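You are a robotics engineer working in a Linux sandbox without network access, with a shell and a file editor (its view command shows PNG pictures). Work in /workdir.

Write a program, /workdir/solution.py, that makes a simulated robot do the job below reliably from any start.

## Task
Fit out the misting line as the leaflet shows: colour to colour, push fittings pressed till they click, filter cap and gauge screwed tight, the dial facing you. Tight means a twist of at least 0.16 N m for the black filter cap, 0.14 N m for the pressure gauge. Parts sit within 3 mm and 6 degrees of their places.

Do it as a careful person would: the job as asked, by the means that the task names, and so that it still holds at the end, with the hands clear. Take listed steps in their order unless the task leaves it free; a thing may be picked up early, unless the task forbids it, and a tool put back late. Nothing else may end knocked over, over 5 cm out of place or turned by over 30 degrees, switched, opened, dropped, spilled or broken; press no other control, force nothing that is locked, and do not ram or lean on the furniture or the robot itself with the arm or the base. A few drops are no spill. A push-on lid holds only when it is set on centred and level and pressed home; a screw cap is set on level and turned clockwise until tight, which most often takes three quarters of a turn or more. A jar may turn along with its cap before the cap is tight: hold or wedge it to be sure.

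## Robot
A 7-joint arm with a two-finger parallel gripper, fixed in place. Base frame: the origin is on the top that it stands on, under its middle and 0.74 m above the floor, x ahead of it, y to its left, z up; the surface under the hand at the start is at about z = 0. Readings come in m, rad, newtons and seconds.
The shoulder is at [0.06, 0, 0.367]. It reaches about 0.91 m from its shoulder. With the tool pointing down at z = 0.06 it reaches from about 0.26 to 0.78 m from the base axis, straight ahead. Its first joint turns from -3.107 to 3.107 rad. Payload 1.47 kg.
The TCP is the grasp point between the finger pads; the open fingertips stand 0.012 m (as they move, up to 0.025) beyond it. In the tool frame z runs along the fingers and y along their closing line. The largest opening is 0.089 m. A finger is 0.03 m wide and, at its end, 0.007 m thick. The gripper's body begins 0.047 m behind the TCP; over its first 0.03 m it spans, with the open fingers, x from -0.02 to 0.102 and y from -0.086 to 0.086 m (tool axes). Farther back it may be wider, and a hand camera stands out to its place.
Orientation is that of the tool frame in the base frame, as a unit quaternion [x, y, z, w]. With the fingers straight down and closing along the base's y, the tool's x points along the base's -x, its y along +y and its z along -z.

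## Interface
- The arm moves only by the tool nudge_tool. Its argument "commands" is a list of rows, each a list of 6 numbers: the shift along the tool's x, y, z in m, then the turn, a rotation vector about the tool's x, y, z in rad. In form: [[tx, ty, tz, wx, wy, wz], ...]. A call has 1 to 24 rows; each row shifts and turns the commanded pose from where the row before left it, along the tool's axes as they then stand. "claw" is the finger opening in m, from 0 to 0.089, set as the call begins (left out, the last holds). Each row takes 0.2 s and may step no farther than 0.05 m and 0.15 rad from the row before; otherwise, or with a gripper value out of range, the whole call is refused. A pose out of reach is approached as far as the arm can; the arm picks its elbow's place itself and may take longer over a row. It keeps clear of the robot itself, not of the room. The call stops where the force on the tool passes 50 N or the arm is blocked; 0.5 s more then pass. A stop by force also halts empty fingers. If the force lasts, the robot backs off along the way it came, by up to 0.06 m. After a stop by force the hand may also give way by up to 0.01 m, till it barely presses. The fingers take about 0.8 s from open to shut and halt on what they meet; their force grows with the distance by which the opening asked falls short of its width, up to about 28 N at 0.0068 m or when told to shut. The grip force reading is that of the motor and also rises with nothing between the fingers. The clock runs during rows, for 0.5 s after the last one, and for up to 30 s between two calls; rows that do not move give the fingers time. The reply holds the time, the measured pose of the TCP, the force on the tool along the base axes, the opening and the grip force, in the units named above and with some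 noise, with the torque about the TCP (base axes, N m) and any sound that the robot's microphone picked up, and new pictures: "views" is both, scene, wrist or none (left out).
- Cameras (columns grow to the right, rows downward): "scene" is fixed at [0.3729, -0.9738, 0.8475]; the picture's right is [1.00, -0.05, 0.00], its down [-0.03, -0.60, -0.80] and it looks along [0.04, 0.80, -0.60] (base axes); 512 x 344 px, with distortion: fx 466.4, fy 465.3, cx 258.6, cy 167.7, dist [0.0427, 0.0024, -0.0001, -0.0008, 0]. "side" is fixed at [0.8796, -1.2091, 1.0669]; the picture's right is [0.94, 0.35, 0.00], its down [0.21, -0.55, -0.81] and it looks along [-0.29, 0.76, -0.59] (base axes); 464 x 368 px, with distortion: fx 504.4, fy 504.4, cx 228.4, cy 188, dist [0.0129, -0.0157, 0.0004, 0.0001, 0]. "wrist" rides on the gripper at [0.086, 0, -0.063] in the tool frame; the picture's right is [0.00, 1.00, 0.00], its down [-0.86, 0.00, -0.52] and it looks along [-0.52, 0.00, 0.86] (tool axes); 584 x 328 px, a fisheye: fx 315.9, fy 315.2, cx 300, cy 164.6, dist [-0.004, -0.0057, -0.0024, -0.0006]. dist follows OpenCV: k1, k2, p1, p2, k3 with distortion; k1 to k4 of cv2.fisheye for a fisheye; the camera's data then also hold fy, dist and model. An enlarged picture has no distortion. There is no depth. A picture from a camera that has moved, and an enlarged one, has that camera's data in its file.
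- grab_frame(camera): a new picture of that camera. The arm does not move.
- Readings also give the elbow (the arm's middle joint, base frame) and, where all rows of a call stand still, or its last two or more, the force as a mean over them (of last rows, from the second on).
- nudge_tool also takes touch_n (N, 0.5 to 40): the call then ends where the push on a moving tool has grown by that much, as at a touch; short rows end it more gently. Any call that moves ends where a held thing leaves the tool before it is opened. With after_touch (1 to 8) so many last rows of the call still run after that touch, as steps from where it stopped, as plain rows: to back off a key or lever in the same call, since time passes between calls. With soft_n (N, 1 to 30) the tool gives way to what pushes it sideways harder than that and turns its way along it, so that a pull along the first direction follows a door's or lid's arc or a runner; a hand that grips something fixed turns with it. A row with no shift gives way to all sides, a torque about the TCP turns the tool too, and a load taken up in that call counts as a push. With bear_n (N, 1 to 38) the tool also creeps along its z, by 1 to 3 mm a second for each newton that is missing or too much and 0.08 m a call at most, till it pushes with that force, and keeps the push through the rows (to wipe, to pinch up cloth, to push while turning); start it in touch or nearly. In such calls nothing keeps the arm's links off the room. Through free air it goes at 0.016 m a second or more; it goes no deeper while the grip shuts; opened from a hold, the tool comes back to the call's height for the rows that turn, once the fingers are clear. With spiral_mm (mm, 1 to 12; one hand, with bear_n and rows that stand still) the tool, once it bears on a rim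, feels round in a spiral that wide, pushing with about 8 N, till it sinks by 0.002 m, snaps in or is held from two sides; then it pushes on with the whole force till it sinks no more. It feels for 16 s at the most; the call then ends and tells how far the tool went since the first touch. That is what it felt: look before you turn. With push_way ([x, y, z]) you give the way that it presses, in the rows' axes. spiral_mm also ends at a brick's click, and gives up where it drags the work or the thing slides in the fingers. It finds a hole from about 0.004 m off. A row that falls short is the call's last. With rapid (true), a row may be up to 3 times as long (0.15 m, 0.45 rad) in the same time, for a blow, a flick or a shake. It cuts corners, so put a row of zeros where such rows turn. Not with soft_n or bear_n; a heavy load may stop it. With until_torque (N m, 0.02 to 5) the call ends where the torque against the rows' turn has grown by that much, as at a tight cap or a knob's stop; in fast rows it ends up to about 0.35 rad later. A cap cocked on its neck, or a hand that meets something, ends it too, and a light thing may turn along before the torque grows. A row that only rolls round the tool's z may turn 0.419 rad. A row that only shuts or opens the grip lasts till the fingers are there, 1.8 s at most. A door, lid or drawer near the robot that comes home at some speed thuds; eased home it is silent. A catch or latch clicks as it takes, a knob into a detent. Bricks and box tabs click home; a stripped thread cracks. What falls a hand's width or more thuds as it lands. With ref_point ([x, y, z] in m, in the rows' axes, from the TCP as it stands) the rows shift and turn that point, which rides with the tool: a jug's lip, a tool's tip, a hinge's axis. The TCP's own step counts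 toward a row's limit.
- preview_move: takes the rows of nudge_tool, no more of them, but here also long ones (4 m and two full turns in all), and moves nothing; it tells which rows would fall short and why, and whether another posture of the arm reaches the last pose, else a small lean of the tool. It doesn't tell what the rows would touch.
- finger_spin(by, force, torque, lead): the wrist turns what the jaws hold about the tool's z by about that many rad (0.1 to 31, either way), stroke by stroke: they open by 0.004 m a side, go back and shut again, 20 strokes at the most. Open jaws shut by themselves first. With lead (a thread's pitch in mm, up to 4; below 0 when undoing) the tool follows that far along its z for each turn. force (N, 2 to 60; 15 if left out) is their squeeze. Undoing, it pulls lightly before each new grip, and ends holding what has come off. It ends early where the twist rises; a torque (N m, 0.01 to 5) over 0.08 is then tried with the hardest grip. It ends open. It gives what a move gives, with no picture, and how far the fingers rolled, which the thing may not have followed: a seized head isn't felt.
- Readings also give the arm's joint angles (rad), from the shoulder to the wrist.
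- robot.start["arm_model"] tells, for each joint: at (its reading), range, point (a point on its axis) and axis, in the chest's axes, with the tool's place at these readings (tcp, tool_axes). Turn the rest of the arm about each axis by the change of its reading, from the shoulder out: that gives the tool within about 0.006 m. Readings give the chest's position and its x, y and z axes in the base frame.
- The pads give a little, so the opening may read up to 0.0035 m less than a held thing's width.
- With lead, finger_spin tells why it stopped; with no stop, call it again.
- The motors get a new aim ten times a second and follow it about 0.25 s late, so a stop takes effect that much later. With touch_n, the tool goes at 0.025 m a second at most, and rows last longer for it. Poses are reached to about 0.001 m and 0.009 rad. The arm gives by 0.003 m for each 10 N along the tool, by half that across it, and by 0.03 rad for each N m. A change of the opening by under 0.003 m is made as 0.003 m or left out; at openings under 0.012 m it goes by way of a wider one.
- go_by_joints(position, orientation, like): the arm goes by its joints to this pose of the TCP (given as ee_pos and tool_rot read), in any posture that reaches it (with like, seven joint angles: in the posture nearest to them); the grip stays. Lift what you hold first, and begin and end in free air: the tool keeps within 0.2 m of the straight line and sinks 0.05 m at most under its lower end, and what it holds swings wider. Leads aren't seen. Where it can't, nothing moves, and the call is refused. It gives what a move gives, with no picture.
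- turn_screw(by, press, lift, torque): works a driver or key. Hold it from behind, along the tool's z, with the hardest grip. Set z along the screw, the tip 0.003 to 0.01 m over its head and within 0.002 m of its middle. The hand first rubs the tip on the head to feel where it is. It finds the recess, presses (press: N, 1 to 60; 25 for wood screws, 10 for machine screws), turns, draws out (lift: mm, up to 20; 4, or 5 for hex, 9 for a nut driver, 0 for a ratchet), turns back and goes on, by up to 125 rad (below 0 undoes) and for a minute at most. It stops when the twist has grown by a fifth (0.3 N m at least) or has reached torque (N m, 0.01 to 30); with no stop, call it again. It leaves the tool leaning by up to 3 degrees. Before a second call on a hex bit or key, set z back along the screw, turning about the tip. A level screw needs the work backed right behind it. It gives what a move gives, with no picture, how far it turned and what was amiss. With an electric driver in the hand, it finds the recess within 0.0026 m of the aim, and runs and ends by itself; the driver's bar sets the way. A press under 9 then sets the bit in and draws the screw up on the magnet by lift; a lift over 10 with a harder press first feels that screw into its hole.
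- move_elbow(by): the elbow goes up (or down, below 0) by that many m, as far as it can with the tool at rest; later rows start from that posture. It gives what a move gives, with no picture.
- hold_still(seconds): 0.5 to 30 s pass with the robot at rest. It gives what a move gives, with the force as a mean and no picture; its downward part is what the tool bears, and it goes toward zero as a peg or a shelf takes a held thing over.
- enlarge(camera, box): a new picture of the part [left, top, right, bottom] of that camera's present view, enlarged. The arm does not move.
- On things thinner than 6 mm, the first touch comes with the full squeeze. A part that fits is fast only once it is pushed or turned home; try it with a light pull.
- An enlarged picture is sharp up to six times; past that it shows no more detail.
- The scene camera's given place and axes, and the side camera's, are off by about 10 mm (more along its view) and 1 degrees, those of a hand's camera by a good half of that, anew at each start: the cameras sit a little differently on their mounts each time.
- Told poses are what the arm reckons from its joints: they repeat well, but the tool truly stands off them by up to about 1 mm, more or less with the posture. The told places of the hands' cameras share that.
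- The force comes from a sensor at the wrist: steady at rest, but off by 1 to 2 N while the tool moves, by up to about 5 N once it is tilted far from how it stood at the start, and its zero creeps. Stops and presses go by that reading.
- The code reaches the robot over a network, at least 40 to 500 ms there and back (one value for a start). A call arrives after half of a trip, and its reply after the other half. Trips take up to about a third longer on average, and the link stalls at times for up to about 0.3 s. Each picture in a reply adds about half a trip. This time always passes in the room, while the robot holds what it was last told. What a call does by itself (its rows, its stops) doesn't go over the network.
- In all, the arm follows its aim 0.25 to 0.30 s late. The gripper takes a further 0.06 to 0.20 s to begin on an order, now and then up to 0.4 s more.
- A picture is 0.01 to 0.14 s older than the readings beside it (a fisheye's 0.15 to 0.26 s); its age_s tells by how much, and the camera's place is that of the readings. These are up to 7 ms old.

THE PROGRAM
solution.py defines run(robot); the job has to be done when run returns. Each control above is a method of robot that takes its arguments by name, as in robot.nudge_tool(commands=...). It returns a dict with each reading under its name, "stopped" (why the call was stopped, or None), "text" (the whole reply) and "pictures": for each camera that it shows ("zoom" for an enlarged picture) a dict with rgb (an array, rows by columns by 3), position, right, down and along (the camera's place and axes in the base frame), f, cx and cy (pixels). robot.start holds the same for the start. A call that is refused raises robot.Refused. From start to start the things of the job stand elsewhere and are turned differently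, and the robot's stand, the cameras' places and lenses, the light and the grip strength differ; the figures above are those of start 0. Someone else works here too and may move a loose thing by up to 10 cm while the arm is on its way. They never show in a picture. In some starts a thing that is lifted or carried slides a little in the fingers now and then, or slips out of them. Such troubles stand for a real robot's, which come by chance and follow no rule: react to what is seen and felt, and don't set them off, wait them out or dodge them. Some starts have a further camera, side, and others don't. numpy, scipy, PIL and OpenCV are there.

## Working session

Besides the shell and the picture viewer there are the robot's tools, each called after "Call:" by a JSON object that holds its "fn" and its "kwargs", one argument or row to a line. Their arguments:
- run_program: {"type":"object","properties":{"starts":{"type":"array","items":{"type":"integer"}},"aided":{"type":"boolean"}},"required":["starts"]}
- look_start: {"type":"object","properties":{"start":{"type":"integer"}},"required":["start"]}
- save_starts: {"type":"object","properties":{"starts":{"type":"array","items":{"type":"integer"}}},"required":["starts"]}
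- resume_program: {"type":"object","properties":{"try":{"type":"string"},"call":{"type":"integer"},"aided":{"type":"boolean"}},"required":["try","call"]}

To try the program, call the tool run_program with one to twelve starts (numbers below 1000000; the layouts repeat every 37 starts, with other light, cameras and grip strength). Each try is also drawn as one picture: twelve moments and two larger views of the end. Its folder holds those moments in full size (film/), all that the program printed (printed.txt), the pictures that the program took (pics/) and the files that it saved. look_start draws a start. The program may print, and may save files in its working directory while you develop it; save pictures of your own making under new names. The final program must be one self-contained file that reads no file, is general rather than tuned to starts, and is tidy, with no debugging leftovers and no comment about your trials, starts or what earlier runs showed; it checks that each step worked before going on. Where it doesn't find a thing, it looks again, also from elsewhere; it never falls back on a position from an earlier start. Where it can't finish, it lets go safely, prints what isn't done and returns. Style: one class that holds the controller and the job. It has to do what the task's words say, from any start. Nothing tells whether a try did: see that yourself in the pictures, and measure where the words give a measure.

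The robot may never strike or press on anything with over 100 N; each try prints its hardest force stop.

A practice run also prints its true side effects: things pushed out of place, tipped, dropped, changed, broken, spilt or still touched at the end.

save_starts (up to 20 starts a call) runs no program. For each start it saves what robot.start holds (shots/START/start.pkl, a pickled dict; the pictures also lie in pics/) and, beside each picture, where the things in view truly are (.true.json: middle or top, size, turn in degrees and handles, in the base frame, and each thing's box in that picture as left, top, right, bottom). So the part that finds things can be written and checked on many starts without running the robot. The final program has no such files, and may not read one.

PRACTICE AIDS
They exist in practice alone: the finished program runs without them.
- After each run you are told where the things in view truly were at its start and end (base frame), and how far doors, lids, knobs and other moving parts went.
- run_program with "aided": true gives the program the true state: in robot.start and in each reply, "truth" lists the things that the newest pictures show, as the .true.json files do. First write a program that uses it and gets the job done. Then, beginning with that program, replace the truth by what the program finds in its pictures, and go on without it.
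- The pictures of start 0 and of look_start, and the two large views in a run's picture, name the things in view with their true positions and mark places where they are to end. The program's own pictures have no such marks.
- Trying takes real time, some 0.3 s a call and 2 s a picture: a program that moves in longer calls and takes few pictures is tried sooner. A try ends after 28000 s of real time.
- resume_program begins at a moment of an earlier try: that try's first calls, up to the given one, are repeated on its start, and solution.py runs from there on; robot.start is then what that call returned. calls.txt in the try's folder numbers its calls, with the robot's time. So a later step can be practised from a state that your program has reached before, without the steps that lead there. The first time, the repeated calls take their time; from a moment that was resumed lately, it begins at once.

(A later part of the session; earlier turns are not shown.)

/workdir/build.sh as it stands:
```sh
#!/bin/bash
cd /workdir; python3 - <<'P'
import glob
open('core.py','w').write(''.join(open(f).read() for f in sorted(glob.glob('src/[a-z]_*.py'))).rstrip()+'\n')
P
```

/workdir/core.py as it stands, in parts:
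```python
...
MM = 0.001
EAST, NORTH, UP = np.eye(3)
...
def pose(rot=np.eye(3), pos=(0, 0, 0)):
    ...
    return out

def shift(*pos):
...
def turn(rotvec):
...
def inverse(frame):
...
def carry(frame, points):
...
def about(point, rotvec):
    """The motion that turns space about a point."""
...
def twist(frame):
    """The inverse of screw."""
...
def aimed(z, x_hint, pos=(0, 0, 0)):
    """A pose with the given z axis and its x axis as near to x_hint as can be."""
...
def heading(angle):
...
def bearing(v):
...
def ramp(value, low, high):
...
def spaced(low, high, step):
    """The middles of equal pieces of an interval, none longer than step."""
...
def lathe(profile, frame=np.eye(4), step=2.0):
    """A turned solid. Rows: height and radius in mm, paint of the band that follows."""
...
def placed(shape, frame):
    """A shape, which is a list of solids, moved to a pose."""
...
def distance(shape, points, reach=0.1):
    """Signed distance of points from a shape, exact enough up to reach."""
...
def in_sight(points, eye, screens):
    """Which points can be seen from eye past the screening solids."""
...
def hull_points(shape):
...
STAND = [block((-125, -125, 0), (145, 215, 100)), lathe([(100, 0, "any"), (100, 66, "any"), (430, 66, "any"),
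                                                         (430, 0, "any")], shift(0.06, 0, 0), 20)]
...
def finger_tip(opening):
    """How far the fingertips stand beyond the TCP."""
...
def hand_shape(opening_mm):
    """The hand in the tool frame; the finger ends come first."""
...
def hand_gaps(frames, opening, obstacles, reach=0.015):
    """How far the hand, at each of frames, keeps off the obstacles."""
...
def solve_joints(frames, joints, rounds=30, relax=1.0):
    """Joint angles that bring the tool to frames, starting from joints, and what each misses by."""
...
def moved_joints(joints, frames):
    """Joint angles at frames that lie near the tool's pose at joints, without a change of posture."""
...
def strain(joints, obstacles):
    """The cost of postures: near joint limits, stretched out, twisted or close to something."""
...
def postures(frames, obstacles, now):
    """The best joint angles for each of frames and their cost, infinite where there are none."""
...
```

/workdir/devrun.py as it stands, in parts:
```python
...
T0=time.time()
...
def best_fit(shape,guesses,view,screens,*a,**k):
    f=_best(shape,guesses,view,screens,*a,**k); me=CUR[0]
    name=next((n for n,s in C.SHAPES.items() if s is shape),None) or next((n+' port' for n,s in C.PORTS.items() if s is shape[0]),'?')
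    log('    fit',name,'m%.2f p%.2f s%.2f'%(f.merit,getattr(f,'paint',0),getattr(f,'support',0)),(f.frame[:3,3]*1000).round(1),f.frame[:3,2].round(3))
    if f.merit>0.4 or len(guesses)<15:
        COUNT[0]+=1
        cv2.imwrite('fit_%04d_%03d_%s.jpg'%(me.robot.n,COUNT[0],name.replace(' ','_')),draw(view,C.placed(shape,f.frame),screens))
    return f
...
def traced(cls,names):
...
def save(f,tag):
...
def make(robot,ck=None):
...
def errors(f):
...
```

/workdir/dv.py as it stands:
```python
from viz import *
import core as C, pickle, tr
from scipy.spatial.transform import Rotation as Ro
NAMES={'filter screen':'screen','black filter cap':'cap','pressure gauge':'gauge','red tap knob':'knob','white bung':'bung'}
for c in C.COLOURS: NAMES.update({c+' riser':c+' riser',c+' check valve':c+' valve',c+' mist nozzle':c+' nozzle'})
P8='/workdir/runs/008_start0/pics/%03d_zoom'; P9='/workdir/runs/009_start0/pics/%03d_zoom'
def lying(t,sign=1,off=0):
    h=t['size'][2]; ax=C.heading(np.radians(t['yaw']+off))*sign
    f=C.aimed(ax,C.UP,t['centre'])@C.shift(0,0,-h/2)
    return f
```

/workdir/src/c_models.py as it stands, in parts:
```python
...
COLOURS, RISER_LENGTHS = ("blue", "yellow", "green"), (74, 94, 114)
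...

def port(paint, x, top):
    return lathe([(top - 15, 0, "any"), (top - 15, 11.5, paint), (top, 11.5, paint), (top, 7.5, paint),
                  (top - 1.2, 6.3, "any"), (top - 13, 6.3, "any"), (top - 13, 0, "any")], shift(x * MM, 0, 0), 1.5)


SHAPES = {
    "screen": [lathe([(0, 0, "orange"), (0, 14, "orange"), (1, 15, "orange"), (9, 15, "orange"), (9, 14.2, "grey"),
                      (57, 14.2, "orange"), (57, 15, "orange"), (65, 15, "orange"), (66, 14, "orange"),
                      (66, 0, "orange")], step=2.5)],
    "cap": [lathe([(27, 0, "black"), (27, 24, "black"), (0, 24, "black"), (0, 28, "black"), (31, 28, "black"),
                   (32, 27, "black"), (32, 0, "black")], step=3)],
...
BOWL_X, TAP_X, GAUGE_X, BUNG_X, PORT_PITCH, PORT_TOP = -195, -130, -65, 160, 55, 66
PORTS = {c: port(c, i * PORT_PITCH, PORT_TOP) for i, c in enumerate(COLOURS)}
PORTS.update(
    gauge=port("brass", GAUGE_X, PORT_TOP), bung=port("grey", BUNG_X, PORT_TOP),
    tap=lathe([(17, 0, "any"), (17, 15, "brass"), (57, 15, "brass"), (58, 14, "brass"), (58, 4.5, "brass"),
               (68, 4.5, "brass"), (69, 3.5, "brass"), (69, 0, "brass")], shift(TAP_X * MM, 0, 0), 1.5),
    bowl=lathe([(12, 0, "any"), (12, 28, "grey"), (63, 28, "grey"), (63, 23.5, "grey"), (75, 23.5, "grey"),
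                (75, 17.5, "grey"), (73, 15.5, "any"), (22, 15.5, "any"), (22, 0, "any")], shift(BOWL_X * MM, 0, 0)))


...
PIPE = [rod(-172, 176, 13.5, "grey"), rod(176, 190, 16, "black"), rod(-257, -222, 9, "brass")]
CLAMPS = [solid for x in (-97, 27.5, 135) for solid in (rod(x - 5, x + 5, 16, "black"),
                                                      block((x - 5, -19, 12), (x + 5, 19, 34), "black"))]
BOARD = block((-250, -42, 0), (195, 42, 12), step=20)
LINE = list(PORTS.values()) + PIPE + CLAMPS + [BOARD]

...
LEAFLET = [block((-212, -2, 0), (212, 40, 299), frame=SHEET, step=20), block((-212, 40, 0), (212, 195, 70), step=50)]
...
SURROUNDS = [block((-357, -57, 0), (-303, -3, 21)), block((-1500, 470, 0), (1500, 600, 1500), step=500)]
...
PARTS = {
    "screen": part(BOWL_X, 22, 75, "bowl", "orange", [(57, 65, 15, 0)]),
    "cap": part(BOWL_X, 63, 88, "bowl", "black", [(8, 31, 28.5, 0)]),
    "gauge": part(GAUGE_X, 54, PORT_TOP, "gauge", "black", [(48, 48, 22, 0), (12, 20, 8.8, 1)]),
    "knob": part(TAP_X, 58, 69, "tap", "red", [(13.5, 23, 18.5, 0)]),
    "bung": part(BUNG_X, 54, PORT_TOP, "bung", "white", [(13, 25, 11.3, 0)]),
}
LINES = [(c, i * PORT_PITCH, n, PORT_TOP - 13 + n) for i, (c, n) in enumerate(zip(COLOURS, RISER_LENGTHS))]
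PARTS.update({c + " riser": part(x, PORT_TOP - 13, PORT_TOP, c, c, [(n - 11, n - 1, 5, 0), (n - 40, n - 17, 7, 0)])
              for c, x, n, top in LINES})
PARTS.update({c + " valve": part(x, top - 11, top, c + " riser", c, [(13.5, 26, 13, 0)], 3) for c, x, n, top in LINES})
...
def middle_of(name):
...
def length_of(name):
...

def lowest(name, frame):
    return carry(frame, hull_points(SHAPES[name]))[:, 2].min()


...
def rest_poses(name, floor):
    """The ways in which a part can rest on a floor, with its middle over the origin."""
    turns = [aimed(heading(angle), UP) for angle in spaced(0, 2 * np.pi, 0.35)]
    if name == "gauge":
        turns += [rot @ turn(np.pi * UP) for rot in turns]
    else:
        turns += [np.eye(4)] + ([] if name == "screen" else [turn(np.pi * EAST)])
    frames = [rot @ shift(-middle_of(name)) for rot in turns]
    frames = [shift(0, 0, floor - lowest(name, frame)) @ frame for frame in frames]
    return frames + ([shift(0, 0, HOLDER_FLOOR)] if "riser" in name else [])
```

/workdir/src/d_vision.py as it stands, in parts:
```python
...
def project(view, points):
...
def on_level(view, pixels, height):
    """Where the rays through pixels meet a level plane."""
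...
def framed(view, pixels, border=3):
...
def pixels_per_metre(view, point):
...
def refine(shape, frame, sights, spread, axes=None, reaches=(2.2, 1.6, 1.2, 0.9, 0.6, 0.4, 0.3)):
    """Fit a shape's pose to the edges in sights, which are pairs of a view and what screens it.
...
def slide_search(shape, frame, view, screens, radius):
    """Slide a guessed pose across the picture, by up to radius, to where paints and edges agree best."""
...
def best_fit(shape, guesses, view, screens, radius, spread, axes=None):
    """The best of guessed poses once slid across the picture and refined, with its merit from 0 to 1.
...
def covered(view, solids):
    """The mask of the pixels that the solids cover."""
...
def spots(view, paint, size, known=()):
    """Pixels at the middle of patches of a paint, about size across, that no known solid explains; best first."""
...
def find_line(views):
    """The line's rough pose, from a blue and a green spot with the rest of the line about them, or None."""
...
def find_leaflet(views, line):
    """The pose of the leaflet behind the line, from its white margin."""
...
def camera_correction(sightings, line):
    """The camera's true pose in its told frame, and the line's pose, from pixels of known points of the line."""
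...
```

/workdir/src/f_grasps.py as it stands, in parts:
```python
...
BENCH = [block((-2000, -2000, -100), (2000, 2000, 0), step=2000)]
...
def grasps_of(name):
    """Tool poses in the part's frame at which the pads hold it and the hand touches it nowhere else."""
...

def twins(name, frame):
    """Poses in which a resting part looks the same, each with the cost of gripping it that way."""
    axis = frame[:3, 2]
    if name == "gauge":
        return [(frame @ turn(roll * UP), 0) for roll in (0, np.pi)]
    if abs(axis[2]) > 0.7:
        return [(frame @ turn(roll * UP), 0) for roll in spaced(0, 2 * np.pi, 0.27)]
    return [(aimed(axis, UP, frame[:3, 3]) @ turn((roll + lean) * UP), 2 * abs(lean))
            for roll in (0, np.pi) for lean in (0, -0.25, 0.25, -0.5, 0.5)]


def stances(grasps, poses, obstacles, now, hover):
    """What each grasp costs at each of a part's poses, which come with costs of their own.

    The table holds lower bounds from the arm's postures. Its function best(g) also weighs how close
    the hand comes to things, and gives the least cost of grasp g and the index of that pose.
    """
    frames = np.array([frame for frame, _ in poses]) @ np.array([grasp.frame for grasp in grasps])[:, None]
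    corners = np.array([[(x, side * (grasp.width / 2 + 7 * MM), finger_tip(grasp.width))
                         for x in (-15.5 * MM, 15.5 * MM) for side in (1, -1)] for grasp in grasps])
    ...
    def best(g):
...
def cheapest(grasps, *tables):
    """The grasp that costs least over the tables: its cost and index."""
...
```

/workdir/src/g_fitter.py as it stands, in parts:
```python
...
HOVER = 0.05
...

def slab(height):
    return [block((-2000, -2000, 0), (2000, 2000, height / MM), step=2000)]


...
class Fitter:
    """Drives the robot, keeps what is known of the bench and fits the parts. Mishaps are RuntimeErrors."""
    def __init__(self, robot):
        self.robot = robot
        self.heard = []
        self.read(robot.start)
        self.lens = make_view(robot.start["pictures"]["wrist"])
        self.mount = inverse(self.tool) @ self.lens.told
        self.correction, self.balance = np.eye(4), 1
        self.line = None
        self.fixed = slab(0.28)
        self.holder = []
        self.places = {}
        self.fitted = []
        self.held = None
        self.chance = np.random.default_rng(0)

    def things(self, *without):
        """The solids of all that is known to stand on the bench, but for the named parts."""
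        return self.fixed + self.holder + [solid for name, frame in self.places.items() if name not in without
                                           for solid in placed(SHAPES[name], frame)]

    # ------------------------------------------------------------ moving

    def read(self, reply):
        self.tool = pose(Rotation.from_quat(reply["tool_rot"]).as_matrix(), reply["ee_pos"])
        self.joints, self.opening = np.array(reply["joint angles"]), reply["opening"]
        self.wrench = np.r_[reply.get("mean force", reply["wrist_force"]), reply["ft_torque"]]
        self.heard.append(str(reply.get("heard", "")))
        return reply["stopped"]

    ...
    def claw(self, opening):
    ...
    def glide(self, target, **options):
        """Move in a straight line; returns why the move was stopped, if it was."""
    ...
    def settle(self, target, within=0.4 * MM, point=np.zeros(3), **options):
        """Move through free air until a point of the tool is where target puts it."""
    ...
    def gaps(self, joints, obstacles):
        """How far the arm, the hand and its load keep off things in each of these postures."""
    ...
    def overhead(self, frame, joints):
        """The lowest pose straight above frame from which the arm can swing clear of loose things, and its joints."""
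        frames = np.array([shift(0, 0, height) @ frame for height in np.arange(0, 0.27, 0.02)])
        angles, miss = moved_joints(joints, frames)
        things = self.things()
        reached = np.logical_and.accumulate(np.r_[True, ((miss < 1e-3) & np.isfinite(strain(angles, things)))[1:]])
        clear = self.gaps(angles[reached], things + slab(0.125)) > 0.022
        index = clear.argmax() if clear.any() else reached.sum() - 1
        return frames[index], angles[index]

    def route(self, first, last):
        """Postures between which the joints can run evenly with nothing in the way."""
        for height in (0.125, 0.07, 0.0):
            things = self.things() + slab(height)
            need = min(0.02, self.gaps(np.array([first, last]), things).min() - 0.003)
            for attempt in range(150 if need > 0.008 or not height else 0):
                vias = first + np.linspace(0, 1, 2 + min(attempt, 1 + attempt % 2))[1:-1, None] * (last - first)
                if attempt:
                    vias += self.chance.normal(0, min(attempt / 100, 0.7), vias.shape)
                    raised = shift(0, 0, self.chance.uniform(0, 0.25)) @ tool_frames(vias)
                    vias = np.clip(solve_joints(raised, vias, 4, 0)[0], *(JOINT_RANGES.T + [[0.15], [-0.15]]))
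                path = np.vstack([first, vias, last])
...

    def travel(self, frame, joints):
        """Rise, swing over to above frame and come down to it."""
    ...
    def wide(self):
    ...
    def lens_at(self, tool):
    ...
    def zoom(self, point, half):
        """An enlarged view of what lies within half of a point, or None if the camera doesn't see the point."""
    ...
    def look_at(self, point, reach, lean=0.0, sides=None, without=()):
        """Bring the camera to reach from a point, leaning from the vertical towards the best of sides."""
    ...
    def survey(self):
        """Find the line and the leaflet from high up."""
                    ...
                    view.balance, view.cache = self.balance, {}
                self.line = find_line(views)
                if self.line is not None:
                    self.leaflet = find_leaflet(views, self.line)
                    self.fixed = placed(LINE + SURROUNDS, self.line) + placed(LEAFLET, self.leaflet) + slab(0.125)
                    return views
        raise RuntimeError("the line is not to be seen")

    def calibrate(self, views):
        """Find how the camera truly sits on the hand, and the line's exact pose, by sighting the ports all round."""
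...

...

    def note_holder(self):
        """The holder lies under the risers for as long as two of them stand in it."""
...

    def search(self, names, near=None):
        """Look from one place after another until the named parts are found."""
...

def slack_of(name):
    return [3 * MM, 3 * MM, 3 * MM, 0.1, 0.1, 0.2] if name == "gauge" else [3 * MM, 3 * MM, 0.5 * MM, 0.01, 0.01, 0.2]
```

```bash
cd /workdir && python3 - <<'P'
s=open('src/c_models.py').read()
s=s.replace("for angle in spaced(0, 2 * np.pi, 0.35)]","for angle in spaced(0, 2 * np.pi, 0.011 / length_of(name))]")
s=s.replace('''def lowest(name''','''def centre_of(name, frame):
    return carry(frame, length_of(name) / 2 * UP)


def slack_of(name):
    """How far a resting part may be off its guessed pose: shifts and turns in the base frame."""
    return [3 * MM, 3 * MM, 3 * MM, 0.1, 0.1, 0.2] if name == "gauge" else [3 * MM, 3 * MM, 0.3 * MM, 0.01, 0.01, 0.2]


def lowest(name''')
open('src/c_models.py','w').write(s)
s=open('src/g_fitter.py').read()
s=s[:s.index('\n\ndef slack_of')]
a=s.index('    def calibrate'); b=s.index('    def note_holder')
s=s[:a]+'''    def calibrate(self):
        """Find how the camera truly sits on the hand, and the line's exact pose, by sighting the ports all round."""
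        sightings, away = [], bearing(self.line[:3, 1])
        for names, reach, lean, side in SIGHTINGS:
            tops = np.array([carry(PORTS[name].frame, PORTS[name].bounds[1, 2] * UP) for name in names])
            middle = carry(self.line, tops.mean(0))
            if not self.look_at(middle, reach, lean, away + side + np.linspace(-0.6, 0.6, 5)):
                continue
            view = self.zoom(middle, 0.095)
            for name, top in zip(names, tops):
                screens = placed([solid for solid in LINE if solid is not PORTS[name]], self.line) + view.hand
                fit = best_fit([PORTS[name]], [self.line], view, screens, 0.014, [3 * MM, 3 * MM, 0, 0, 0, 0])
                if fit.merit > 0.5:
                    sightings.append((view, top, project(view, carry(fit.frame, top))))
        if len(sightings) < 9:
            raise RuntimeError("the ports are not to be made out")
        self.correction, self.line, self.miss = camera_correction(sightings, self.line)
        self.fixed = placed(LINE + SURROUNDS, self.line) + placed(LEAFLET, self.leaflet)

    def measure(self, name):
        """Correct a part's pose from an enlarged view. Returns the view, or None if the part isn't there."""
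        frame = self.places[name]
        view = self.zoom(centre_of(name, frame), length_of(name) / 2 + 0.018)
        if view:
            fit = best_fit(SHAPES[name], [frame], view, self.things(name) + view.hand, 0.008, slack_of(name))
            if fit.merit > 0.5:
                self.places[name] = like(name, fit.frame, frame)
                return view

    def examine(self, name):
        """Measure a part that may lie askew from two sides."""
        sights, sides = [], spaced(0, 2 * np.pi, 0.4)
        for _ in range(2):
            if self.look_at(centre_of(name, self.places[name]), 0.24, 0.45, sides, [name]):
                view = self.measure(name)
                sights += [(view, self.things(name) + view.hand)] if view else []
                sides = sides[np.cos(sides - bearing(-(self.tool @ self.mount)[:3, 2])) < 0.1]
        if sights:
            frame = self.places[name]
            fitted, _ = refine(SHAPES[name], frame, sights, [3 * MM] * 3 + [0.15] * 3, shift(centre_of(name, frame)))
            self.places[name] = like(name, fitted, frame)

    def scan(self):
        """From where the camera is, forget loose parts that are gone and pick out those that are missing."""
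        view = self.wide()
        loose = [name for name in PARTS if name not in self.fitted and not (self.held and self.held.name == name)]
        for name in [name for name in loose if name in self.places]:
            frame, screens = self.places[name], self.things(name) + view.hand + STAND
            points = carry(frame, hull_points(SHAPES[name])[::25])
            shown = framed(view, project(view, points), 10) & in_sight(points, view.frame[:3, 3], screens)
            if shown.mean() > 0.7 and pixels_per_metre(view, points[0]) > 550 and (
                    slide_search(SHAPES[name], frame, view, screens, 3 * MM)[0] < 0.45 and not self.measure(name)):
                del self.places[name]
        for paint in dict.fromkeys(PARTS[name].paint for name in loose if name not in self.places):
            names = [name for name in loose if PARTS[name].paint == paint]
            pixels = spots(view, paint, 0.045 if paint == "black" else 0.022, self.things() + STAND)
            local = carry(inverse(self.line), on_level(view, pixels, 0.02))
            near = framed(view, pixels, 12) & (abs(local[:, 0]) < 0.6) & (abs(local[:, 1]) < 0.42)
            for pixel in pixels[near][:len(names) + 2]:
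                if any(name not in self.places for name in names) and not covered(view, self.things())[*pixel[::-1]]:
                    self.identify(names, view, pixel)

    def identify(self, names, wide, pixel):
        """See which of the named parts shows at a pixel of a wide view, and note its pose."""
        point, fits = on_level(wide, pixel, 0.02), {}
        view = self.zoom(point, 0.065)
        tops = [solid for solid in placed([BOARD], self.line) + self.holder
                if distance([solid], point * [1, 1, 0] + 0.005 * UP) < 0.008]
        for name in names if view else ():
            guesses = [shift(on_level(wide, pixel, middle[2]) - middle) @ frame
                       for floor in [0] + [round(solid.bounds[1, 2], 3) for solid in tops]
                       for frame in rest_poses(name, floor) for middle in [carry(frame, middle_of(name))]]
            fits[name] = best_fit(SHAPES[name], guesses, view, self.fixed + view.hand, 0.025, slack_of(name))
        name = max(fits, key=lambda name: fits[name].merit, default=None)
        if name and fits[name].merit > (0.75 if name in self.places else 0.55):
            self.places[name] = fits[name].frame
            self.note_holder()

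'''+s[b:]
s=s.replace('''self.things() + slab(height)''','''self.things() + slab(height)''')
s=s.replace('''                    return views
''','''                    return
''')
s=s.replace('''

def slab(''','''# The ports that are sighted for calibration, from how far, at what lean and from which side.
SIGHTINGS = [(COLOURS, 0.5, 0, 0), (("bowl", "tap", "gauge"), 0.2, 0, 0), (COLOURS, 0.2, 0, np.pi),
             (("gauge", "blue", "yellow"), 0.26, 0.6, np.pi), (("yellow", "green", "bung"), 0.26, 0.6, -np.pi / 2),
             (("bowl", "tap", "gauge"), 0.26, 0.6, np.pi / 2), (("gauge", "blue", "yellow"), 0.26, 0.5, 0),
             (COLOURS, 0.5, 0, np.pi)]


def slab(''',1)
s+='''
    # ------------------------------------------------------------ carrying

    def seat(self, name, above=0.0):
        return self.line @ shift(0, 0, above) @ PARTS[name].seat

    def table(self, name, grasps, poses, hover=HOVER):
        return stances(grasps, poses, self.things(name), self.joints, hover)

    def pick(self, name, grasp, table, g):
        """Take a part with a planned grasp and lift it."""
        p = table.best(g)[1]
        relative = inverse(self.places[name]) @ table.frames[g, p]
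        before, others = centre_of(name, self.places[name]), dict(self.places)
        self.claw(grasp.opening)
        self.travel(shift(0, 0, HOVER) @ table.frames[g, p], table.joints[g, p])
        self.scan()
        if name in self.places and not self.measure(name):
            del self.places[name]
        if name not in self.places or np.linalg.norm(centre_of(name, self.places[name]) - before) > 8 * MM:
            raise RuntimeError(f"the {name} is not where it was")
        frame = self.places[name] @ relative
        if hand_gaps(frame[None], grasp.opening, self.things(name))[0] < 0:
            raise RuntimeError(f"there is no room round the {name}")
        self.settle(shift(0, 0, 0.03) @ frame, MM, touch_n=6)
        self.settle(frame, 0.5 * MM, touch_n=6)
        self.claw(0)
        if abs(self.opening - grasp.width) > 4 * MM:
            self.claw(grasp.opening)
            raise RuntimeError(f"the grip on the {name} failed")
        self.held = SimpleNamespace(name=name, frame=inverse(relative), width=self.opening, opening=grasp.opening)
        del self.places[name]
        if self.glide(shift(0, 0, 0.03) @ self.tool, touch_n=15):
            raise RuntimeError(f"the {name} is caught")
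        self.inspect()

    def inspect(self):
        """Measure how the held part sits in the fingers."""
        held = self.held
        view = self.zoom(centre_of(held.name, self.tool @ held.frame), length_of(held.name) / 2 + 0.012)
        pinch = (finger_tip(held.width) - 8 * MM) * UP
        for swings, radius in (([0], 3 * MM), (np.arange(-1.5, 1.6, 0.12), 0.015)):
            if view and self.opening > held.width - 4 * MM:
                fit = best_fit(SHAPES[held.name], [view.tool @ about(pinch, a * NORTH) @ held.frame for a in swings],
                               view, view.hand, radius, [2 * MM, 0.5 * MM, 2 * MM, 0.02, 0.08, 0.02], view.tool)
                if fit.merit > 0.5:
                    held.frame = like(held.name, inverse(view.tool) @ fit.frame, held.frame)
                    return
        if self.opening < held.width - 4 * MM:
            self.held = None
            raise RuntimeError(f"the {held.name} has slipped out")

    def bring(self, goals, hover):
        """Carry the held part to above the best of goals. Returns that goal, or None if none can be reached."""
        held = self.held
        grasp = SimpleNamespace(frame=inverse(held.frame), width=held.width, opening=held.opening, family=0)
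        table = self.table(held.name, [grasp], goals, hover)
        p = table.best(0)[1]
        if p is not None:
            self.travel(shift(0, 0, hover) @ table.frames[0, p], table.joints[0, p])
            return goals[p][0]

    def sight_base(self, name):
        """Where the middle of the top of the part's base is, measured from close by."""
        base = PARTS[name].base
        shape, frame = ([PORTS[base]], self.line) if base in PORTS else (SHAPES[base], self.places[base])
        top = carry(shape[0].frame, shape[0].bounds[1, 2] * UP)
        others = self.things(base) if base not in PORTS else [
            solid for solid in self.things() if solid.section is not shape[0].section]
        points, spot = carry(frame, hull_points(shape)), carry(frame, top)
        points = points[points[:, 2] > spot[2] - 0.012][::4]
        options, home = [], self.tool
        for offset in [np.zeros(3)] + [0.025 * heading(angle) for angle in spaced(0, 2 * np.pi, 0.8)]:
            tool = shift(offset) @ home
            lens, load = self.lens_at(tool), placed(SHAPES[name], tool @ self.held.frame)
            screens = others + load + placed(hand_shape(round(self.held.width / MM)), tool)[:-2]
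            shown = in_sight(points, lens.frame[:3, 3], screens) & framed(lens, project(lens, points), 10)
            joints, miss = moved_joints(self.joints, tool[None])
            if not offset.any() or (miss[0] < 1e-3 and self.gaps(joints, self.things())[0] > 6 * MM):
                options.append((shown.mean() - 6 * np.linalg.norm(offset), tool))
        for _, tool in sorted(options, key=lambda option: -option[0])[:3]:
            self.settle(tool, 3 * MM)
            view = self.zoom(spot, shape[0].half[0] + 0.012)
            if view:
                load = placed(SHAPES[name], view.tool @ self.held.frame)
                fit = best_fit(shape, [frame], view, others + load + view.hand, 4 * MM, [2 * MM, 2 * MM, 0, 0, 0, 0])
                if fit.merit > 0.5:
                    return carry(fit.frame, top)
        return spot

    def present(self, name):
        """Hold the part true just over its base."""
        part = PARTS[name]
        goal = self.bring(spun(self.seat(name, part.short)), part.travel + 0.022)
        if goal is None:
            return False
        top = self.sight_base(name)
        entry = pose(goal[:3, :3], np.r_[top[:2], self.seat(name, part.travel)[2, 3]])
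        for height in (0.008, 0.002):
            self.inspect()
            self.settle(shift(0, 0, height) @ entry @ inverse(self.held.frame), 0.3 * MM, self.held.frame[:3, 3], touch_n=5)
        return True
'''
open('src/g_fitter.py','w').write(s)
s=open('src/f_grasps.py').read()
s=s.replace('''def twins(name''','''def like(name, frame, other):
    """A part's pose, turned about the part's own axis to match another one if that makes no difference."""
    return frame if name == "gauge" else aimed(frame[:3, 2], other[:3, 0], frame[:3, 3])


def spun(frame):
    """A pose turned every way about its axis, at no cost."""
    return [(frame @ turn(roll * UP), 0) for roll in np.arange(24) * np.pi / 12]


def twins(name''')
s=s.replace("return [(frame @ turn(roll * UP), 0) for roll in spaced(0, 2 * np.pi, 0.27)]","return spun(frame)")
open('src/f_grasps.py','w').write(s)
P
./build.sh; cat > t15.py <<'P'
from dv import *
import time,sys,types
n,d=pickle.load(open(sys.argv[1],'rb')); f=C.Fitter.__new__(C.Fitter); vars(f).update(d)
for name in C.PARTS:
    if name not in f.places: continue
    t=time.time(); G=C.grasps_of(name); t1=time.time()
    a=f.table(name,G,C.twins(name,f.places[name])); t2=time.time()
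    b=f.table(name,G,C.spun(f.seat(name,C.PARTS[name].short))); t3=time.time()
    c,g=C.cheapest(G,a,b); t4=time.time()
    print(name,len(G),'t %.1f %.1f %.1f %.1f'%(t1-t,t2-t1,t3-t2,t4-t3),'cost %.2f'%c,end=' ')
    if g is not None:
        pa,pb=a.best(g),b.best(g); print('g %.2f w%.0f o%.0f'%(G[g].cost,G[g].width*1e3,G[g].opening*1e3),(G[g].frame[:3,3]*1e3).round(0),'pick %.2f tilt %.0f camup %.1f'%(pa[0],np.degrees(np.arccos(-a.frames[g,pa[1],2,2])),a.frames[g,pa[1],2,0]),'place %.2f tilt %.0f camup %.1f'%(pb[0],np.degrees(np.arccos(-b.frames[g,pb[1],2,2])),b.frames[g,pb[1],2,0]))
    else: print()
    f.places[name]=f.seat(name)@C.turn(np.pi/2*C.UP); f.fitted.append(name)
P
python3 t15.py runs/015_start0/ck_found.pkl
```

```text
screen 3620 t 0.3 0.3 0.3 15.5 cost 3.60 g 1.25 w30 o44 [ 0.  0. 83.] pick 0.73 tilt 0 camup -0.0 place 1.63 tilt 0 camup 0.0
cap 2568 t 0.3 0.3 0.9 1.3 cost 1.96 g 0.00 w57 o71 [-3.  0. 31.] pick 0.67 tilt 15 camup -0.3 place 1.29 tilt 15 camup -0.3
gauge 7564 t 1.0 0.2 1.8 1.8 cost inf 
knob 3920 t 0.3 0.3 0.9 4.1 cost 2.36 g 0.43 w37 o51 [ 0.  0. 35.] pick 0.75 tilt 15 camup 0.3 place 1.18 tilt 15 camup 0.3
bung 3920 t 0.3 0.3 1.0 21.7 cost 3.11 g 1.09 w23 o37 [ 0.  0. 41.] pick 0.60 tilt 0 camup -0.0 place 1.42 tilt 0 camup 0.0
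blue riser 458 t 0.3 0.5 0.5 0.1 cost 1.20 g 0.00 w14 o28 [ 0.  0. 60.] pick 0.64 tilt 1 camup -0.0 place 0.56 tilt 0 camup 0.0
yellow riser 614 t 0.3 0.5 0.5 0.0 cost 1.12 g 0.00 w14 o28 [ 0.  0. 80.] pick 0.58 tilt 1 camup -0.0 place 0.55 tilt 0 camup 0.0
green riser 606 t 0.3 0.5 0.5 0.0 cost 1.12 g 0.00 w14 o28 [  0.   0. 100.] pick 0.57 tilt 0 camup 0.0 place 0.56 tilt 0 camup 0.0
blue valve 3920 t 0.3 0.2 0.8 0.7 cost 2.94 g 0.31 w26 o40 [-18.   0.  26.] pick 0.94 tilt 30 camup 0.5 place 1.69 tilt 60 camup -0.9
yellow valve 3920 t 0.2 0.2 0.8 0.1 cost 2.84 g 0.06 w26 o40 [-16.   0.  24.] pick 0.73 tilt 15 camup 0.3 place 2.06 tilt 75 camup -1.0
green valve 3920 t 0.3 0.2 0.8 0.5 cost 2.86 g 0.31 w26 o40 [18.  0. 26.] pick 0.86 tilt 30 camup -0.5 place 1.70 tilt 60 camup 0.9
blue nozzle 3912 t 0.3 0.2 0.8 0.7 cost 3.93 g 0.39 w18 o32 [-19.   0.  16.] pick 0.61 tilt 0 camup 0.0 place 2.92 tilt 90 camup -1.0
green nozzle 3912 t 0.2 0.2 0.8 2.2 cost 3.86 g 0.39 w18 o32 [19.  0. 16.] pick 0.59 tilt 0 camup 0.0 place 2.88 tilt 90 camup 1.0
```

```bash
cd /workdir && python3 - <<'P'
s=open('src/f_grasps.py').read()
a=s.index('def stances'); 
s=s[:a]+'''def stances(grasps, poses, obstacles, supports, now, hover):
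    """What each grasp costs at each of a part's poses, which come with costs of their own.

    The table holds lower bounds from the arm's postures. Its function best(g) also weighs how close
    the hand comes to things, and gives the least cost of grasp g and the index of that pose.
    """
    frames = np.array([frame for frame, _ in poses]) @ np.array([grasp.frame for grasp in grasps])[:, None]
    corners = np.array([[(x, side * (grasp.width / 2 + 7 * MM), finger_tip(grasp.width))
                         for x in (-15.5 * MM, 15.5 * MM) for side in (1, -1)] for grasp in grasps])
    low = np.einsum("gpj,gcj->gpc", frames[:, :, 2, :3], corners).min(2) + frames[:, :, 2, 3]
    usable = (low > 1.3 * MM) & (frames[:, :, 2, 3] - 0.15 * frames[:, :, 2, 2] > 0.06) & (frames[:, :, 2, 2] < 0.15)
    bounds, joints = np.full(usable.shape, np.inf), np.zeros(usable.shape + (7,))
    rows, columns = np.nonzero(usable)
    if len(rows):
        families = np.array([grasp.family for grasp in grasps])
        _, first, group = np.unique(families[rows] * len(poses) + columns, return_index=True, return_inverse=True)
        samples = frames[rows[first], columns[first]]
        angles, cost = postures(samples, obstacles, now)
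        above, miss = solve_joints(shift(0, 0, hover) @ samples, angles, 8, 0)
        cost = np.where((miss < 1e-3) & np.isfinite(strain(above, obstacles)), cost, np.inf)
        cost += 0.6 * np.arccos(np.clip(-samples[:, 2, 2], -1, 1)) ** 2 + 0.3 * ramp(samples[:, 2, 0], 0, -1)
        bounds[rows, columns], joints[rows, columns] = cost[group], angles[group]
        bounds += [cost for _, cost in poses]

    @lru_cache(None)
    def best(g):
        least = (np.inf, None)
        for p in np.argsort(bounds[g]):
            if bounds[g, p] >= least[0] - 0.1:
                break
            cost = bounds[g, p] + crowding(frames[g, p], grasps[g], obstacles + STAND, supports)
            least = (cost, p) if cost < least[0] else least
        return least

    return SimpleNamespace(bounds=bounds, frames=frames, joints=joints, best=best)


def crowding(frame, grasp, obstacles, supports):
    """The cost of how close the hand comes to obstacles as it comes down to frame and shuts; supports may be near."""
    gap = np.inf
    for heights, opening in (([0], grasp.opening), ([0], grasp.width), ([0.015, 0.035], grasp.opening)):
        frames = np.array([shift(0, 0, height) @ frame for height in heights])
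        gap = min(gap, hand_gaps(frames, opening, obstacles).min())
        if gap < MM or hand_gaps(frames[:1], opening, supports, 2 * MM)[0] < 1.2 * MM:
            return np.inf
    return 0.5 * ramp(gap, 0.015, 0.005) + 1.5 * ramp(gap, 0.005, 0.001)


def cheapest(grasps, *tables, patience=150):
    """The grasp that costs least over the tables, as far as patience goes after the first: its cost and index."""
    bounds = np.array([grasp.cost for grasp in grasps]) + sum(table.bounds.min(1) for table in tables)
    least = (np.inf, None)
    for g in np.argsort(bounds):
        patience -= least[1] is not None
        if bounds[g] >= least[0] - 0.1 or patience < 0:
            break
        cost = grasps[g].cost
        for table in tables:
            cost += table.best(g)[0] if cost < least[0] else 0
        least = (cost, g) if cost < least[0] else least
    return least


'''
open('src/f_grasps.py','w').write(s)
s=open('src/g_fitter.py').read()
s=s.replace('''        return self.fixed + self.holder + [solid for name, frame in self.places.items() if name not in without
                                           for solid in placed(SHAPES[name], frame)]
''','''        return self.fixed + self.holder + [solid for name, frame in self.places.items() if name not in without
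                                           for solid in placed(SHAPES[name], frame)]

    def base_of(self, name):
        """The shape and pose of what a part goes onto, and the solids of everything else."""
        base = PARTS[name].base
        if base in PORTS:
            return [PORTS[base]], self.line, [s for s in self.things(name) if s.section is not PORTS[base].section]
        return SHAPES[base], self.places[base], self.things(name, base)
''')
a=s.index('    def table('); b=s.index('    def pick(')
s=s[:a]+'''    def bench_table(self, name, grasps, poses):
        return stances(grasps, poses, self.things(name), BENCH, self.joints, HOVER)

    def line_table(self, name, grasps):
        shape, frame, others = self.base_of(name)
        return stances(grasps, spun(self.seat(name, PARTS[name].short)), others, placed(shape, frame), self.joints,
                       PARTS[name].travel + 0.02)

    def layovers(self, name, onward):
        """Resting poses on a free spot of the bench, each with the cost of going on to the line from there."""
        points = carry(self.line, [(x, y, 0.01) for x in spaced(-0.1, 0.4, 0.03) for y in spaced(-0.17, 0.14, 0.03)])
        room = distance(self.things(name) + STAND, points, 0.13) - 0.2 * abs(np.linalg.norm(points, axis=1) - 0.5)
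        rests = rest_poses(name, 0)
        rests = [frame for frame in rests if frame[2, 2] > 0.9 and frame[2, 3] < MM] + rests[::1 + len(rests) // 8]
        rests = [shift(points[room.argmax()] * [1, 1, 0]) @ frame for frame in rests]
        grasps, poses = grasps_of(name), []
        for rest in rests:
            cost, _ = cheapest(grasps, self.bench_table(name, grasps, twins(name, rest)), onward, patience=10)
            if np.isfinite(cost):
                poses += [(frame, cost + extra) for frame, extra in twins(name, rest)]
        return poses

    def fetch(self, name):
        """Pick a part up, by way of a layover if it can't go straight to its place."""
        grasps = grasps_of(name)
        if name == "gauge":
            self.examine(name)
        source, target = self.bench_table(name, grasps, twins(name, self.places[name])), self.line_table(name, grasps)
        cost, g = cheapest(grasps, source, target)
        if cost > 6:
            poses = self.layovers(name, target)
            detour, h = cheapest(grasps, source, self.bench_table(name, grasps, poses)) if poses else (np.inf, None)
            if detour - 3 < cost:
                self.pick(name, grasps[h], source, h)
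                return self.put_down(poses)
        if g is None:
            raise RuntimeError(f"no way to take hold of the {name}")
        self.pick(name, grasps[g], source, g)

'''+s[b:]
a=s.index('    def bring('); b=s.index('    def sight_base(')
s=s[:a]+'''    def grasp(self):
        held = self.held
        return SimpleNamespace(frame=inverse(held.frame), width=held.width, opening=held.opening, family=0)

    def bring(self, table, hover):
        """Carry the held part to above the best pose of a table. Returns that pose, or None if there is none."""
        p = table.best(0)[1]
        if p is not None:
            self.travel(shift(0, 0, hover) @ table.frames[0, p], table.joints[0, p])
            return table.frames[0, p] @ self.held.frame

    def let_go(self):
        held, self.held = self.held, None
        self.places[held.name] = self.tool @ held.frame
        self.claw(held.opening)
        self.glide(shift(0, 0, 0.04) @ self.tool, touch_n=8)

    def put_down(self, poses):
        """Set the held part down gently in the best of poses."""
        goal = self.bring(self.bench_table(self.held.name, [self.grasp()], poses), HOVER)
        if goal is None:
            raise RuntimeError(f"no place to put the {self.held.name} down")
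        self.inspect()
        self.settle(shift(0, 0, 3 * MM) @ goal @ inverse(self.held.frame), MM, touch_n=5)
        for _ in range(3):
            if self.glide(shift(0, 0, -1.5 * MM) @ self.tool, touch_n=2):
                break
        self.let_go()

'''+s[b:]
s=s.replace('''        base = PARTS[name].base
        shape, frame = ([PORTS[base]], self.line) if base in PORTS else (SHAPES[base], self.places[base])
        top = carry(shape[0].frame, shape[0].bounds[1, 2] * UP)
        others = self.things(base) if base not in PORTS else [
            solid for solid in self.things() if solid.section is not shape[0].section]
''','''        shape, frame, others = self.base_of(name)
        top = carry(shape[0].frame, shape[0].bounds[1, 2] * UP)
''')
s=s.replace("goal = self.bring(spun(self.seat(name, part.short)), part.travel + 0.022)","goal = self.bring(self.line_table(name, [self.grasp()]), part.travel - part.short + 0.02)")
s=s.replace("before, others = centre_of(name, self.places[name]), dict(self.places)","before = centre_of(name, self.places[name])")
open('src/g_fitter.py','w').write(s)
s=open('t15.py').read()
s=s.replace("f.table(name,G,C.twins","f.bench_table(name,G,C.twins").replace("f.table(name,G,C.spun(f.seat(name,C.PARTS[name].short)))","f.line_table(name,G)")
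s=s.replace("    else: print()","    else:\n        t=time.time(); P=f.layovers(name,b); print([round(c,1) for _,c in P],C.cheapest(G,a,f.bench_table(name,G,P)),time.time()-t)")
open('t15.py','w').write(s)
P
./build.sh; python3 t15.py runs/015_start0/ck_found.pkl
```

```text
screen 3620 t 0.3 0.4 0.4 6.7 cost 3.88 g 0.96 w30 o44 [ 0.  0. 81.] pick 0.73 tilt 0 camup -0.0 place 2.19 tilt 0 camup 0.0
cap 2568 t 0.3 0.3 1.0 1.9 cost 2.11 g 0.00 w57 o71 [-3.  0. 31.] pick 0.75 tilt 15 camup -0.3 place 1.37 tilt 15 camup -0.3
gauge 7564 t 1.1 0.2 1.9 1.9 cost inf [np.float64(3.1), np.float64(3.1), np.float64(2.9), np.float64(2.9), np.float64(2.7), np.float64(2.7), np.float64(3.2), np.float64(3.2), np.float64(2.8), np.float64(2.8), np.float64(2.7), np.float64(2.7), np.float64(2.7), np.float64(2.7), np.float64(3.1), np.float64(3.1)] (np.float64(7.880540536208802), np.int64(6838)) 2.936352491378784
knob 3920 t 0.3 0.4 1.0 2.8 cost 2.36 g 0.43 w37 o51 [ 0.  0. 35.] pick 0.75 tilt 15 camup 0.3 place 1.18 tilt 15 camup 0.3
bung 3920 t 0.3 0.3 1.0 8.7 cost 3.11 g 1.09 w23 o37 [ 0.  0. 41.] pick 0.60 tilt 0 camup -0.0 place 1.42 tilt 0 camup 0.0
blue riser 458 t 0.3 0.5 0.6 0.0 cost 1.20 g 0.00 w14 o28 [ 0.  0. 60.] pick 0.65 tilt 1 camup -0.0 place 0.56 tilt 0 camup 0.0
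yellow riser 614 t 0.3 0.6 0.6 0.0 cost 1.12 g 0.00 w14 o28 [ 0.  0. 80.] pick 0.58 tilt 1 camup -0.0 place 0.55 tilt 0 camup 0.0
green riser 606 t 0.3 0.6 0.6 0.0 cost 1.12 g 0.00 w14 o28 [  0.   0. 100.] pick 0.57 tilt 0 camup 0.0 place 0.56 tilt 0 camup 0.0
blue valve 3920 t 0.3 0.2 1.0 0.0 cost 2.73 g 0.31 w26 o40 [18.  0. 26.] pick 0.93 tilt 30 camup -0.5 place 1.49 tilt 60 camup 0.9
yellow valve 3920 t 0.3 0.2 1.0 0.0 cost 2.92 g 0.06 w26 o40 [-16.   0.  24.] pick 0.73 tilt 15 camup 0.3 place 2.14 tilt 75 camup -1.0
green valve 3920 t 0.3 0.2 0.9 0.0 cost 2.62 g 0.31 w26 o40 [18.  0. 26.] pick 1.01 tilt 30 camup -0.5 place 1.31 tilt 60 camup 0.9
blue nozzle 3912 t 0.3 0.2 1.0 0.2 cost 3.52 g 0.39 w18 o32 [-19.   0.  16.] pick 0.61 tilt 0 camup 0.0 place 2.51 tilt 90 camup -1.0
green nozzle 3912 t 0.3 0.2 0.9 0.3 cost 3.14 g 0.39 w18 o32 [19.  0. 16.] pick 0.59 tilt 0 camup 0.0 place 2.15 tilt 90 camup 1.0
```

```bash
cd /workdir && python3 - <<'P'
s=open('src/c_models.py').read()
s=s.replace('''PORTS = {c: port(c, i * PORT_PITCH, PORT_TOP) for i, c in enumerate(COLOURS)}
PORTS.update(
    gauge=port("brass", GAUGE_X, PORT_TOP), bung=port("grey", BUNG_X, PORT_TOP),
    tap=lathe([(17, 0, "any"), (17, 15, "brass"), (57, 15, "brass"), (58, 14, "brass"), (58, 4.5, "brass"),
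               (68, 4.5, "brass"), (69, 3.5, "brass"), (69, 0, "brass")], shift(TAP_X * MM, 0, 0), 1.5),
    bowl=lathe([(12, 0, "any"), (12, 28, "grey"), (63, 28, "grey"), (63, 23.5, "grey"), (75, 23.5, "grey"),
                (75, 17.5, "grey"), (73, 15.5, "any"), (22, 15.5, "any"), (22, 0, "any")], shift(BOWL_X * MM, 0, 0)))
''','''PORTS = {"bowl": BOWL_X, "tap": TAP_X, "brass port": GAUGE_X, "blue port": 0, "yellow port": PORT_PITCH,
         "green port": 2 * PORT_PITCH, "grey port": BUNG_X}
SHAPES.update({paint + " port": port(paint, PORT_TOP) for paint in COLOURS + ("brass", "grey")})
SHAPES["tap"] = [lathe([(17, 0, "any"), (17, 15, "brass"), (57, 15, "brass"), (58, 14, "brass"), (58, 4.5, "brass"),
                        (68, 4.5, "brass"), (69, 3.5, "brass"), (69, 0, "brass")], step=1.5)]
SHAPES["bowl"] = [lathe([(12, 0, "any"), (12, 28, "grey"), (63, 28, "grey"), (63, 23.5, "grey"), (75, 23.5, "grey"),
                         (75, 17.5, "grey"), (73, 15.5, "any"), (22, 15.5, "any"), (22, 0, "any")])]
''')
s=s.replace('''def port(paint, x, top):
    return lathe([(top - 15, 0, "any"), (top - 15, 11.5, paint), (top, 11.5, paint), (top, 7.5, paint),
                  (top - 1.2, 6.3, "any"), (top - 13, 6.3, "any"), (top - 13, 0, "any")], shift(x * MM, 0, 0), 1.5)
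''','''def port(paint, top):
    return [lathe([(top - 15, 0, "any"), (top - 15, 11.5, paint), (top, 11.5, paint), (top, 7.5, paint),
                   (top - 1.2, 6.3, "any"), (top - 13, 6.3, "any"), (top - 13, 0, "any")], step=1.5)]
''')
s=s.replace("LINE = list(PORTS.values()) + PIPE + CLAMPS + [BOARD]","LINE = PIPE + CLAMPS + [BOARD]")
s=s.replace('PORT_TOP, "gauge", "black"','PORT_TOP, "brass port", "black"').replace('PORT_TOP, "bung", "white"','PORT_TOP, "grey port", "white"')
s=s.replace('''part(x, PORT_TOP - 13, PORT_TOP, c, c, [(n - 11, n - 1, 5, 0), (n - 40, n - 17, 7, 0)])
              for c, x, n, top in LINES})''','''part(x, top - n, PORT_TOP, c + " port", c, [(n - 40, n - 17, 7, 0)])
              for c, x, n, top in LINES})''')
s=s.replace('''def slack_of''','''def top_of(name, frame):
    return carry(frame, length_of(name) * UP)


def slack_of''')
open('src/c_models.py','w').write(s)
s=open('src/g_fitter.py').read()
a=s.index('    def base_of('); b=s.index('    # ------------------------------------------------------------ moving')
s=s[:a]+'''    def note_line(self, line):
        self.line = line
        self.fixed = placed(LINE + SURROUNDS, line) + placed(LEAFLET, self.leaflet)
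        self.places.update({name: line @ shift(x * MM, 0, 0) for name, x in PORTS.items()})

'''+s[b:]
s=s.replace('''        self.line = None
        self.fixed = slab(0.28)
        self.holder = []
''','''        self.line = self.leaflet = None
        self.fixed, self.holder = [], []
        self.unseen = slab(0.28)
''')
s=s.replace('''        things = self.things()
        reached =''','''        things = self.things() + self.unseen
        reached =''')
s=s.replace("things = self.things() + slab(height)","things = self.things() + self.unseen + slab(height)")
s=s.replace('''        things = self.things()
        joints, cost = postures''','''        things = self.things() + self.unseen
        joints, cost = postures''')
s=s.replace('''                self.line = find_line(views)
                if self.line is not None:
                    self.leaflet = find_leaflet(views, self.line)
                    self.fixed = placed(LINE + SURROUNDS, self.line) + placed(LEAFLET, self.leaflet) + slab(0.125)
                    return
''','''                line = find_line(views)
                if line is not None:
                    self.leaflet, self.unseen = find_leaflet(views, line), slab(0.12)
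                    return self.note_line(line)
''')
a=s.index('        for names, reach, lean, side in SIGHTINGS:'); b=s.index('    def measure(')
s=s[:a]+'''        for first, reach, lean, side in SIGHTINGS:
            names = list(PORTS)[first:first + 3]
            middle = top_of(names[1], self.places[names[1]])
            if not self.look_at(middle, reach, lean, away + side + np.linspace(-0.6, 0.6, 5), names):
                continue
            view = self.zoom(middle, 0.095)
            for name in names:
                fit = best_fit(SHAPES[name], [self.places[name]], view, self.things(name) + view.hand, 0.014, LEVEL)
                if fit.merit > 0.5:
                    point = top_of(name, shift(PORTS[name] * MM, 0, 0))
                    sightings.append((view, point, project(view, top_of(name, fit.frame))))
        if len(sightings) < 9:
            raise RuntimeError("the ports are not to be made out")
        self.correction, line, self.miss = camera_correction(sightings, self.line)
        self.note_line(line)

'''+s[b:]
a=s.index('# The ports that are sighted'); b=s.index('\n\ndef slab(')
s=s[:a]+'''# For calibration: the first of three ports in view, from how far, at what lean and from which side.
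SIGHTINGS = [(3, 0.5, 0, 0), (0, 0.22, 0, 0), (2, 0.26, 0.5, 0), (4, 0.26, 0.6, -np.pi / 2), (0, 0.26, 0.6, np.pi / 2),
             (2, 0.26, 0.6, np.pi), (3, 0.22, 0, np.pi), (3, 0.5, 0, np.pi)]
LEVEL = [3 * MM, 3 * MM, 0, 0, 0, 0]
'''+s[b:]
s=s.replace('''        shape, frame, others = self.base_of(name)
        return stances(grasps, spun(self.seat(name, PARTS[name].short)), others, placed(shape, frame), self.joints,
                       PARTS[name].travel + 0.02)
''','''        part = PARTS[name]
        return stances(grasps, spun(self.seat(name, part.short)), self.things(name, part.base),
                       placed(SHAPES[part.base], self.places[part.base]), self.joints, part.travel + 0.02)
''')
s=s.replace('''        shape, frame, others = self.base_of(name)
        top = carry(shape[0].frame, shape[0].bounds[1, 2] * UP)
        points, spot = carry(frame, hull_points(shape)), carry(frame, top)
''','''        base = PARTS[name].base
        shape, frame, others = SHAPES[base], self.places[base], self.things(base)
        points, spot = carry(frame, hull_points(shape)), top_of(base, frame)
''')
s=s.replace("4 * MM, [2 * MM, 2 * MM, 0, 0, 0, 0])","4 * MM, LEVEL)").replace("return carry(fit.frame, top)","return top_of(base, fit.frame)")
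open('src/g_fitter.py','w').write(s)
s=open('devrun.py').read()
s=s.replace(" or next((n+' port' for n,s in C.PORTS.items() if s is shape[0]),'?')"," or '?'")
open('devrun.py','w').write(s)
P
./build.sh
cat > solution.py <<'P'
import sys; sys.path.insert(0,'/workdir')
from devrun import *
traced(C.Fitter,'survey calibrate search scan identify look_at travel route examine fetch pick put_down present inspect sight_base layovers'.split())
def run(robot):
    f=make(robot)
    try:
        f.survey(); f.calibrate()
        print('cor',C.twist(f.correction)*1000,'miss %.2f'%(f.miss*1000),'line',f.line[:3,3],np.degrees(C.bearing(f.line[:3,0])))
        f.search(list(C.PARTS)); f.unseen=[]
        print('missing',[n for n in C.PARTS if n not in f.places]); print(errors(f)); save(f,'found')
        for name in ('gauge',):
            for k in range(3):
                if not f.held: f.fetch(name)
            print(f.present(name)); save(f,'pre '+name)
    except Exception: print(traceback.format_exc()[-900:])
    print('real %.0f robot %.0f calls %d'%(time.time()-T0,f.robot.real,f.robot.n))
P
```

```text
(no output)
```

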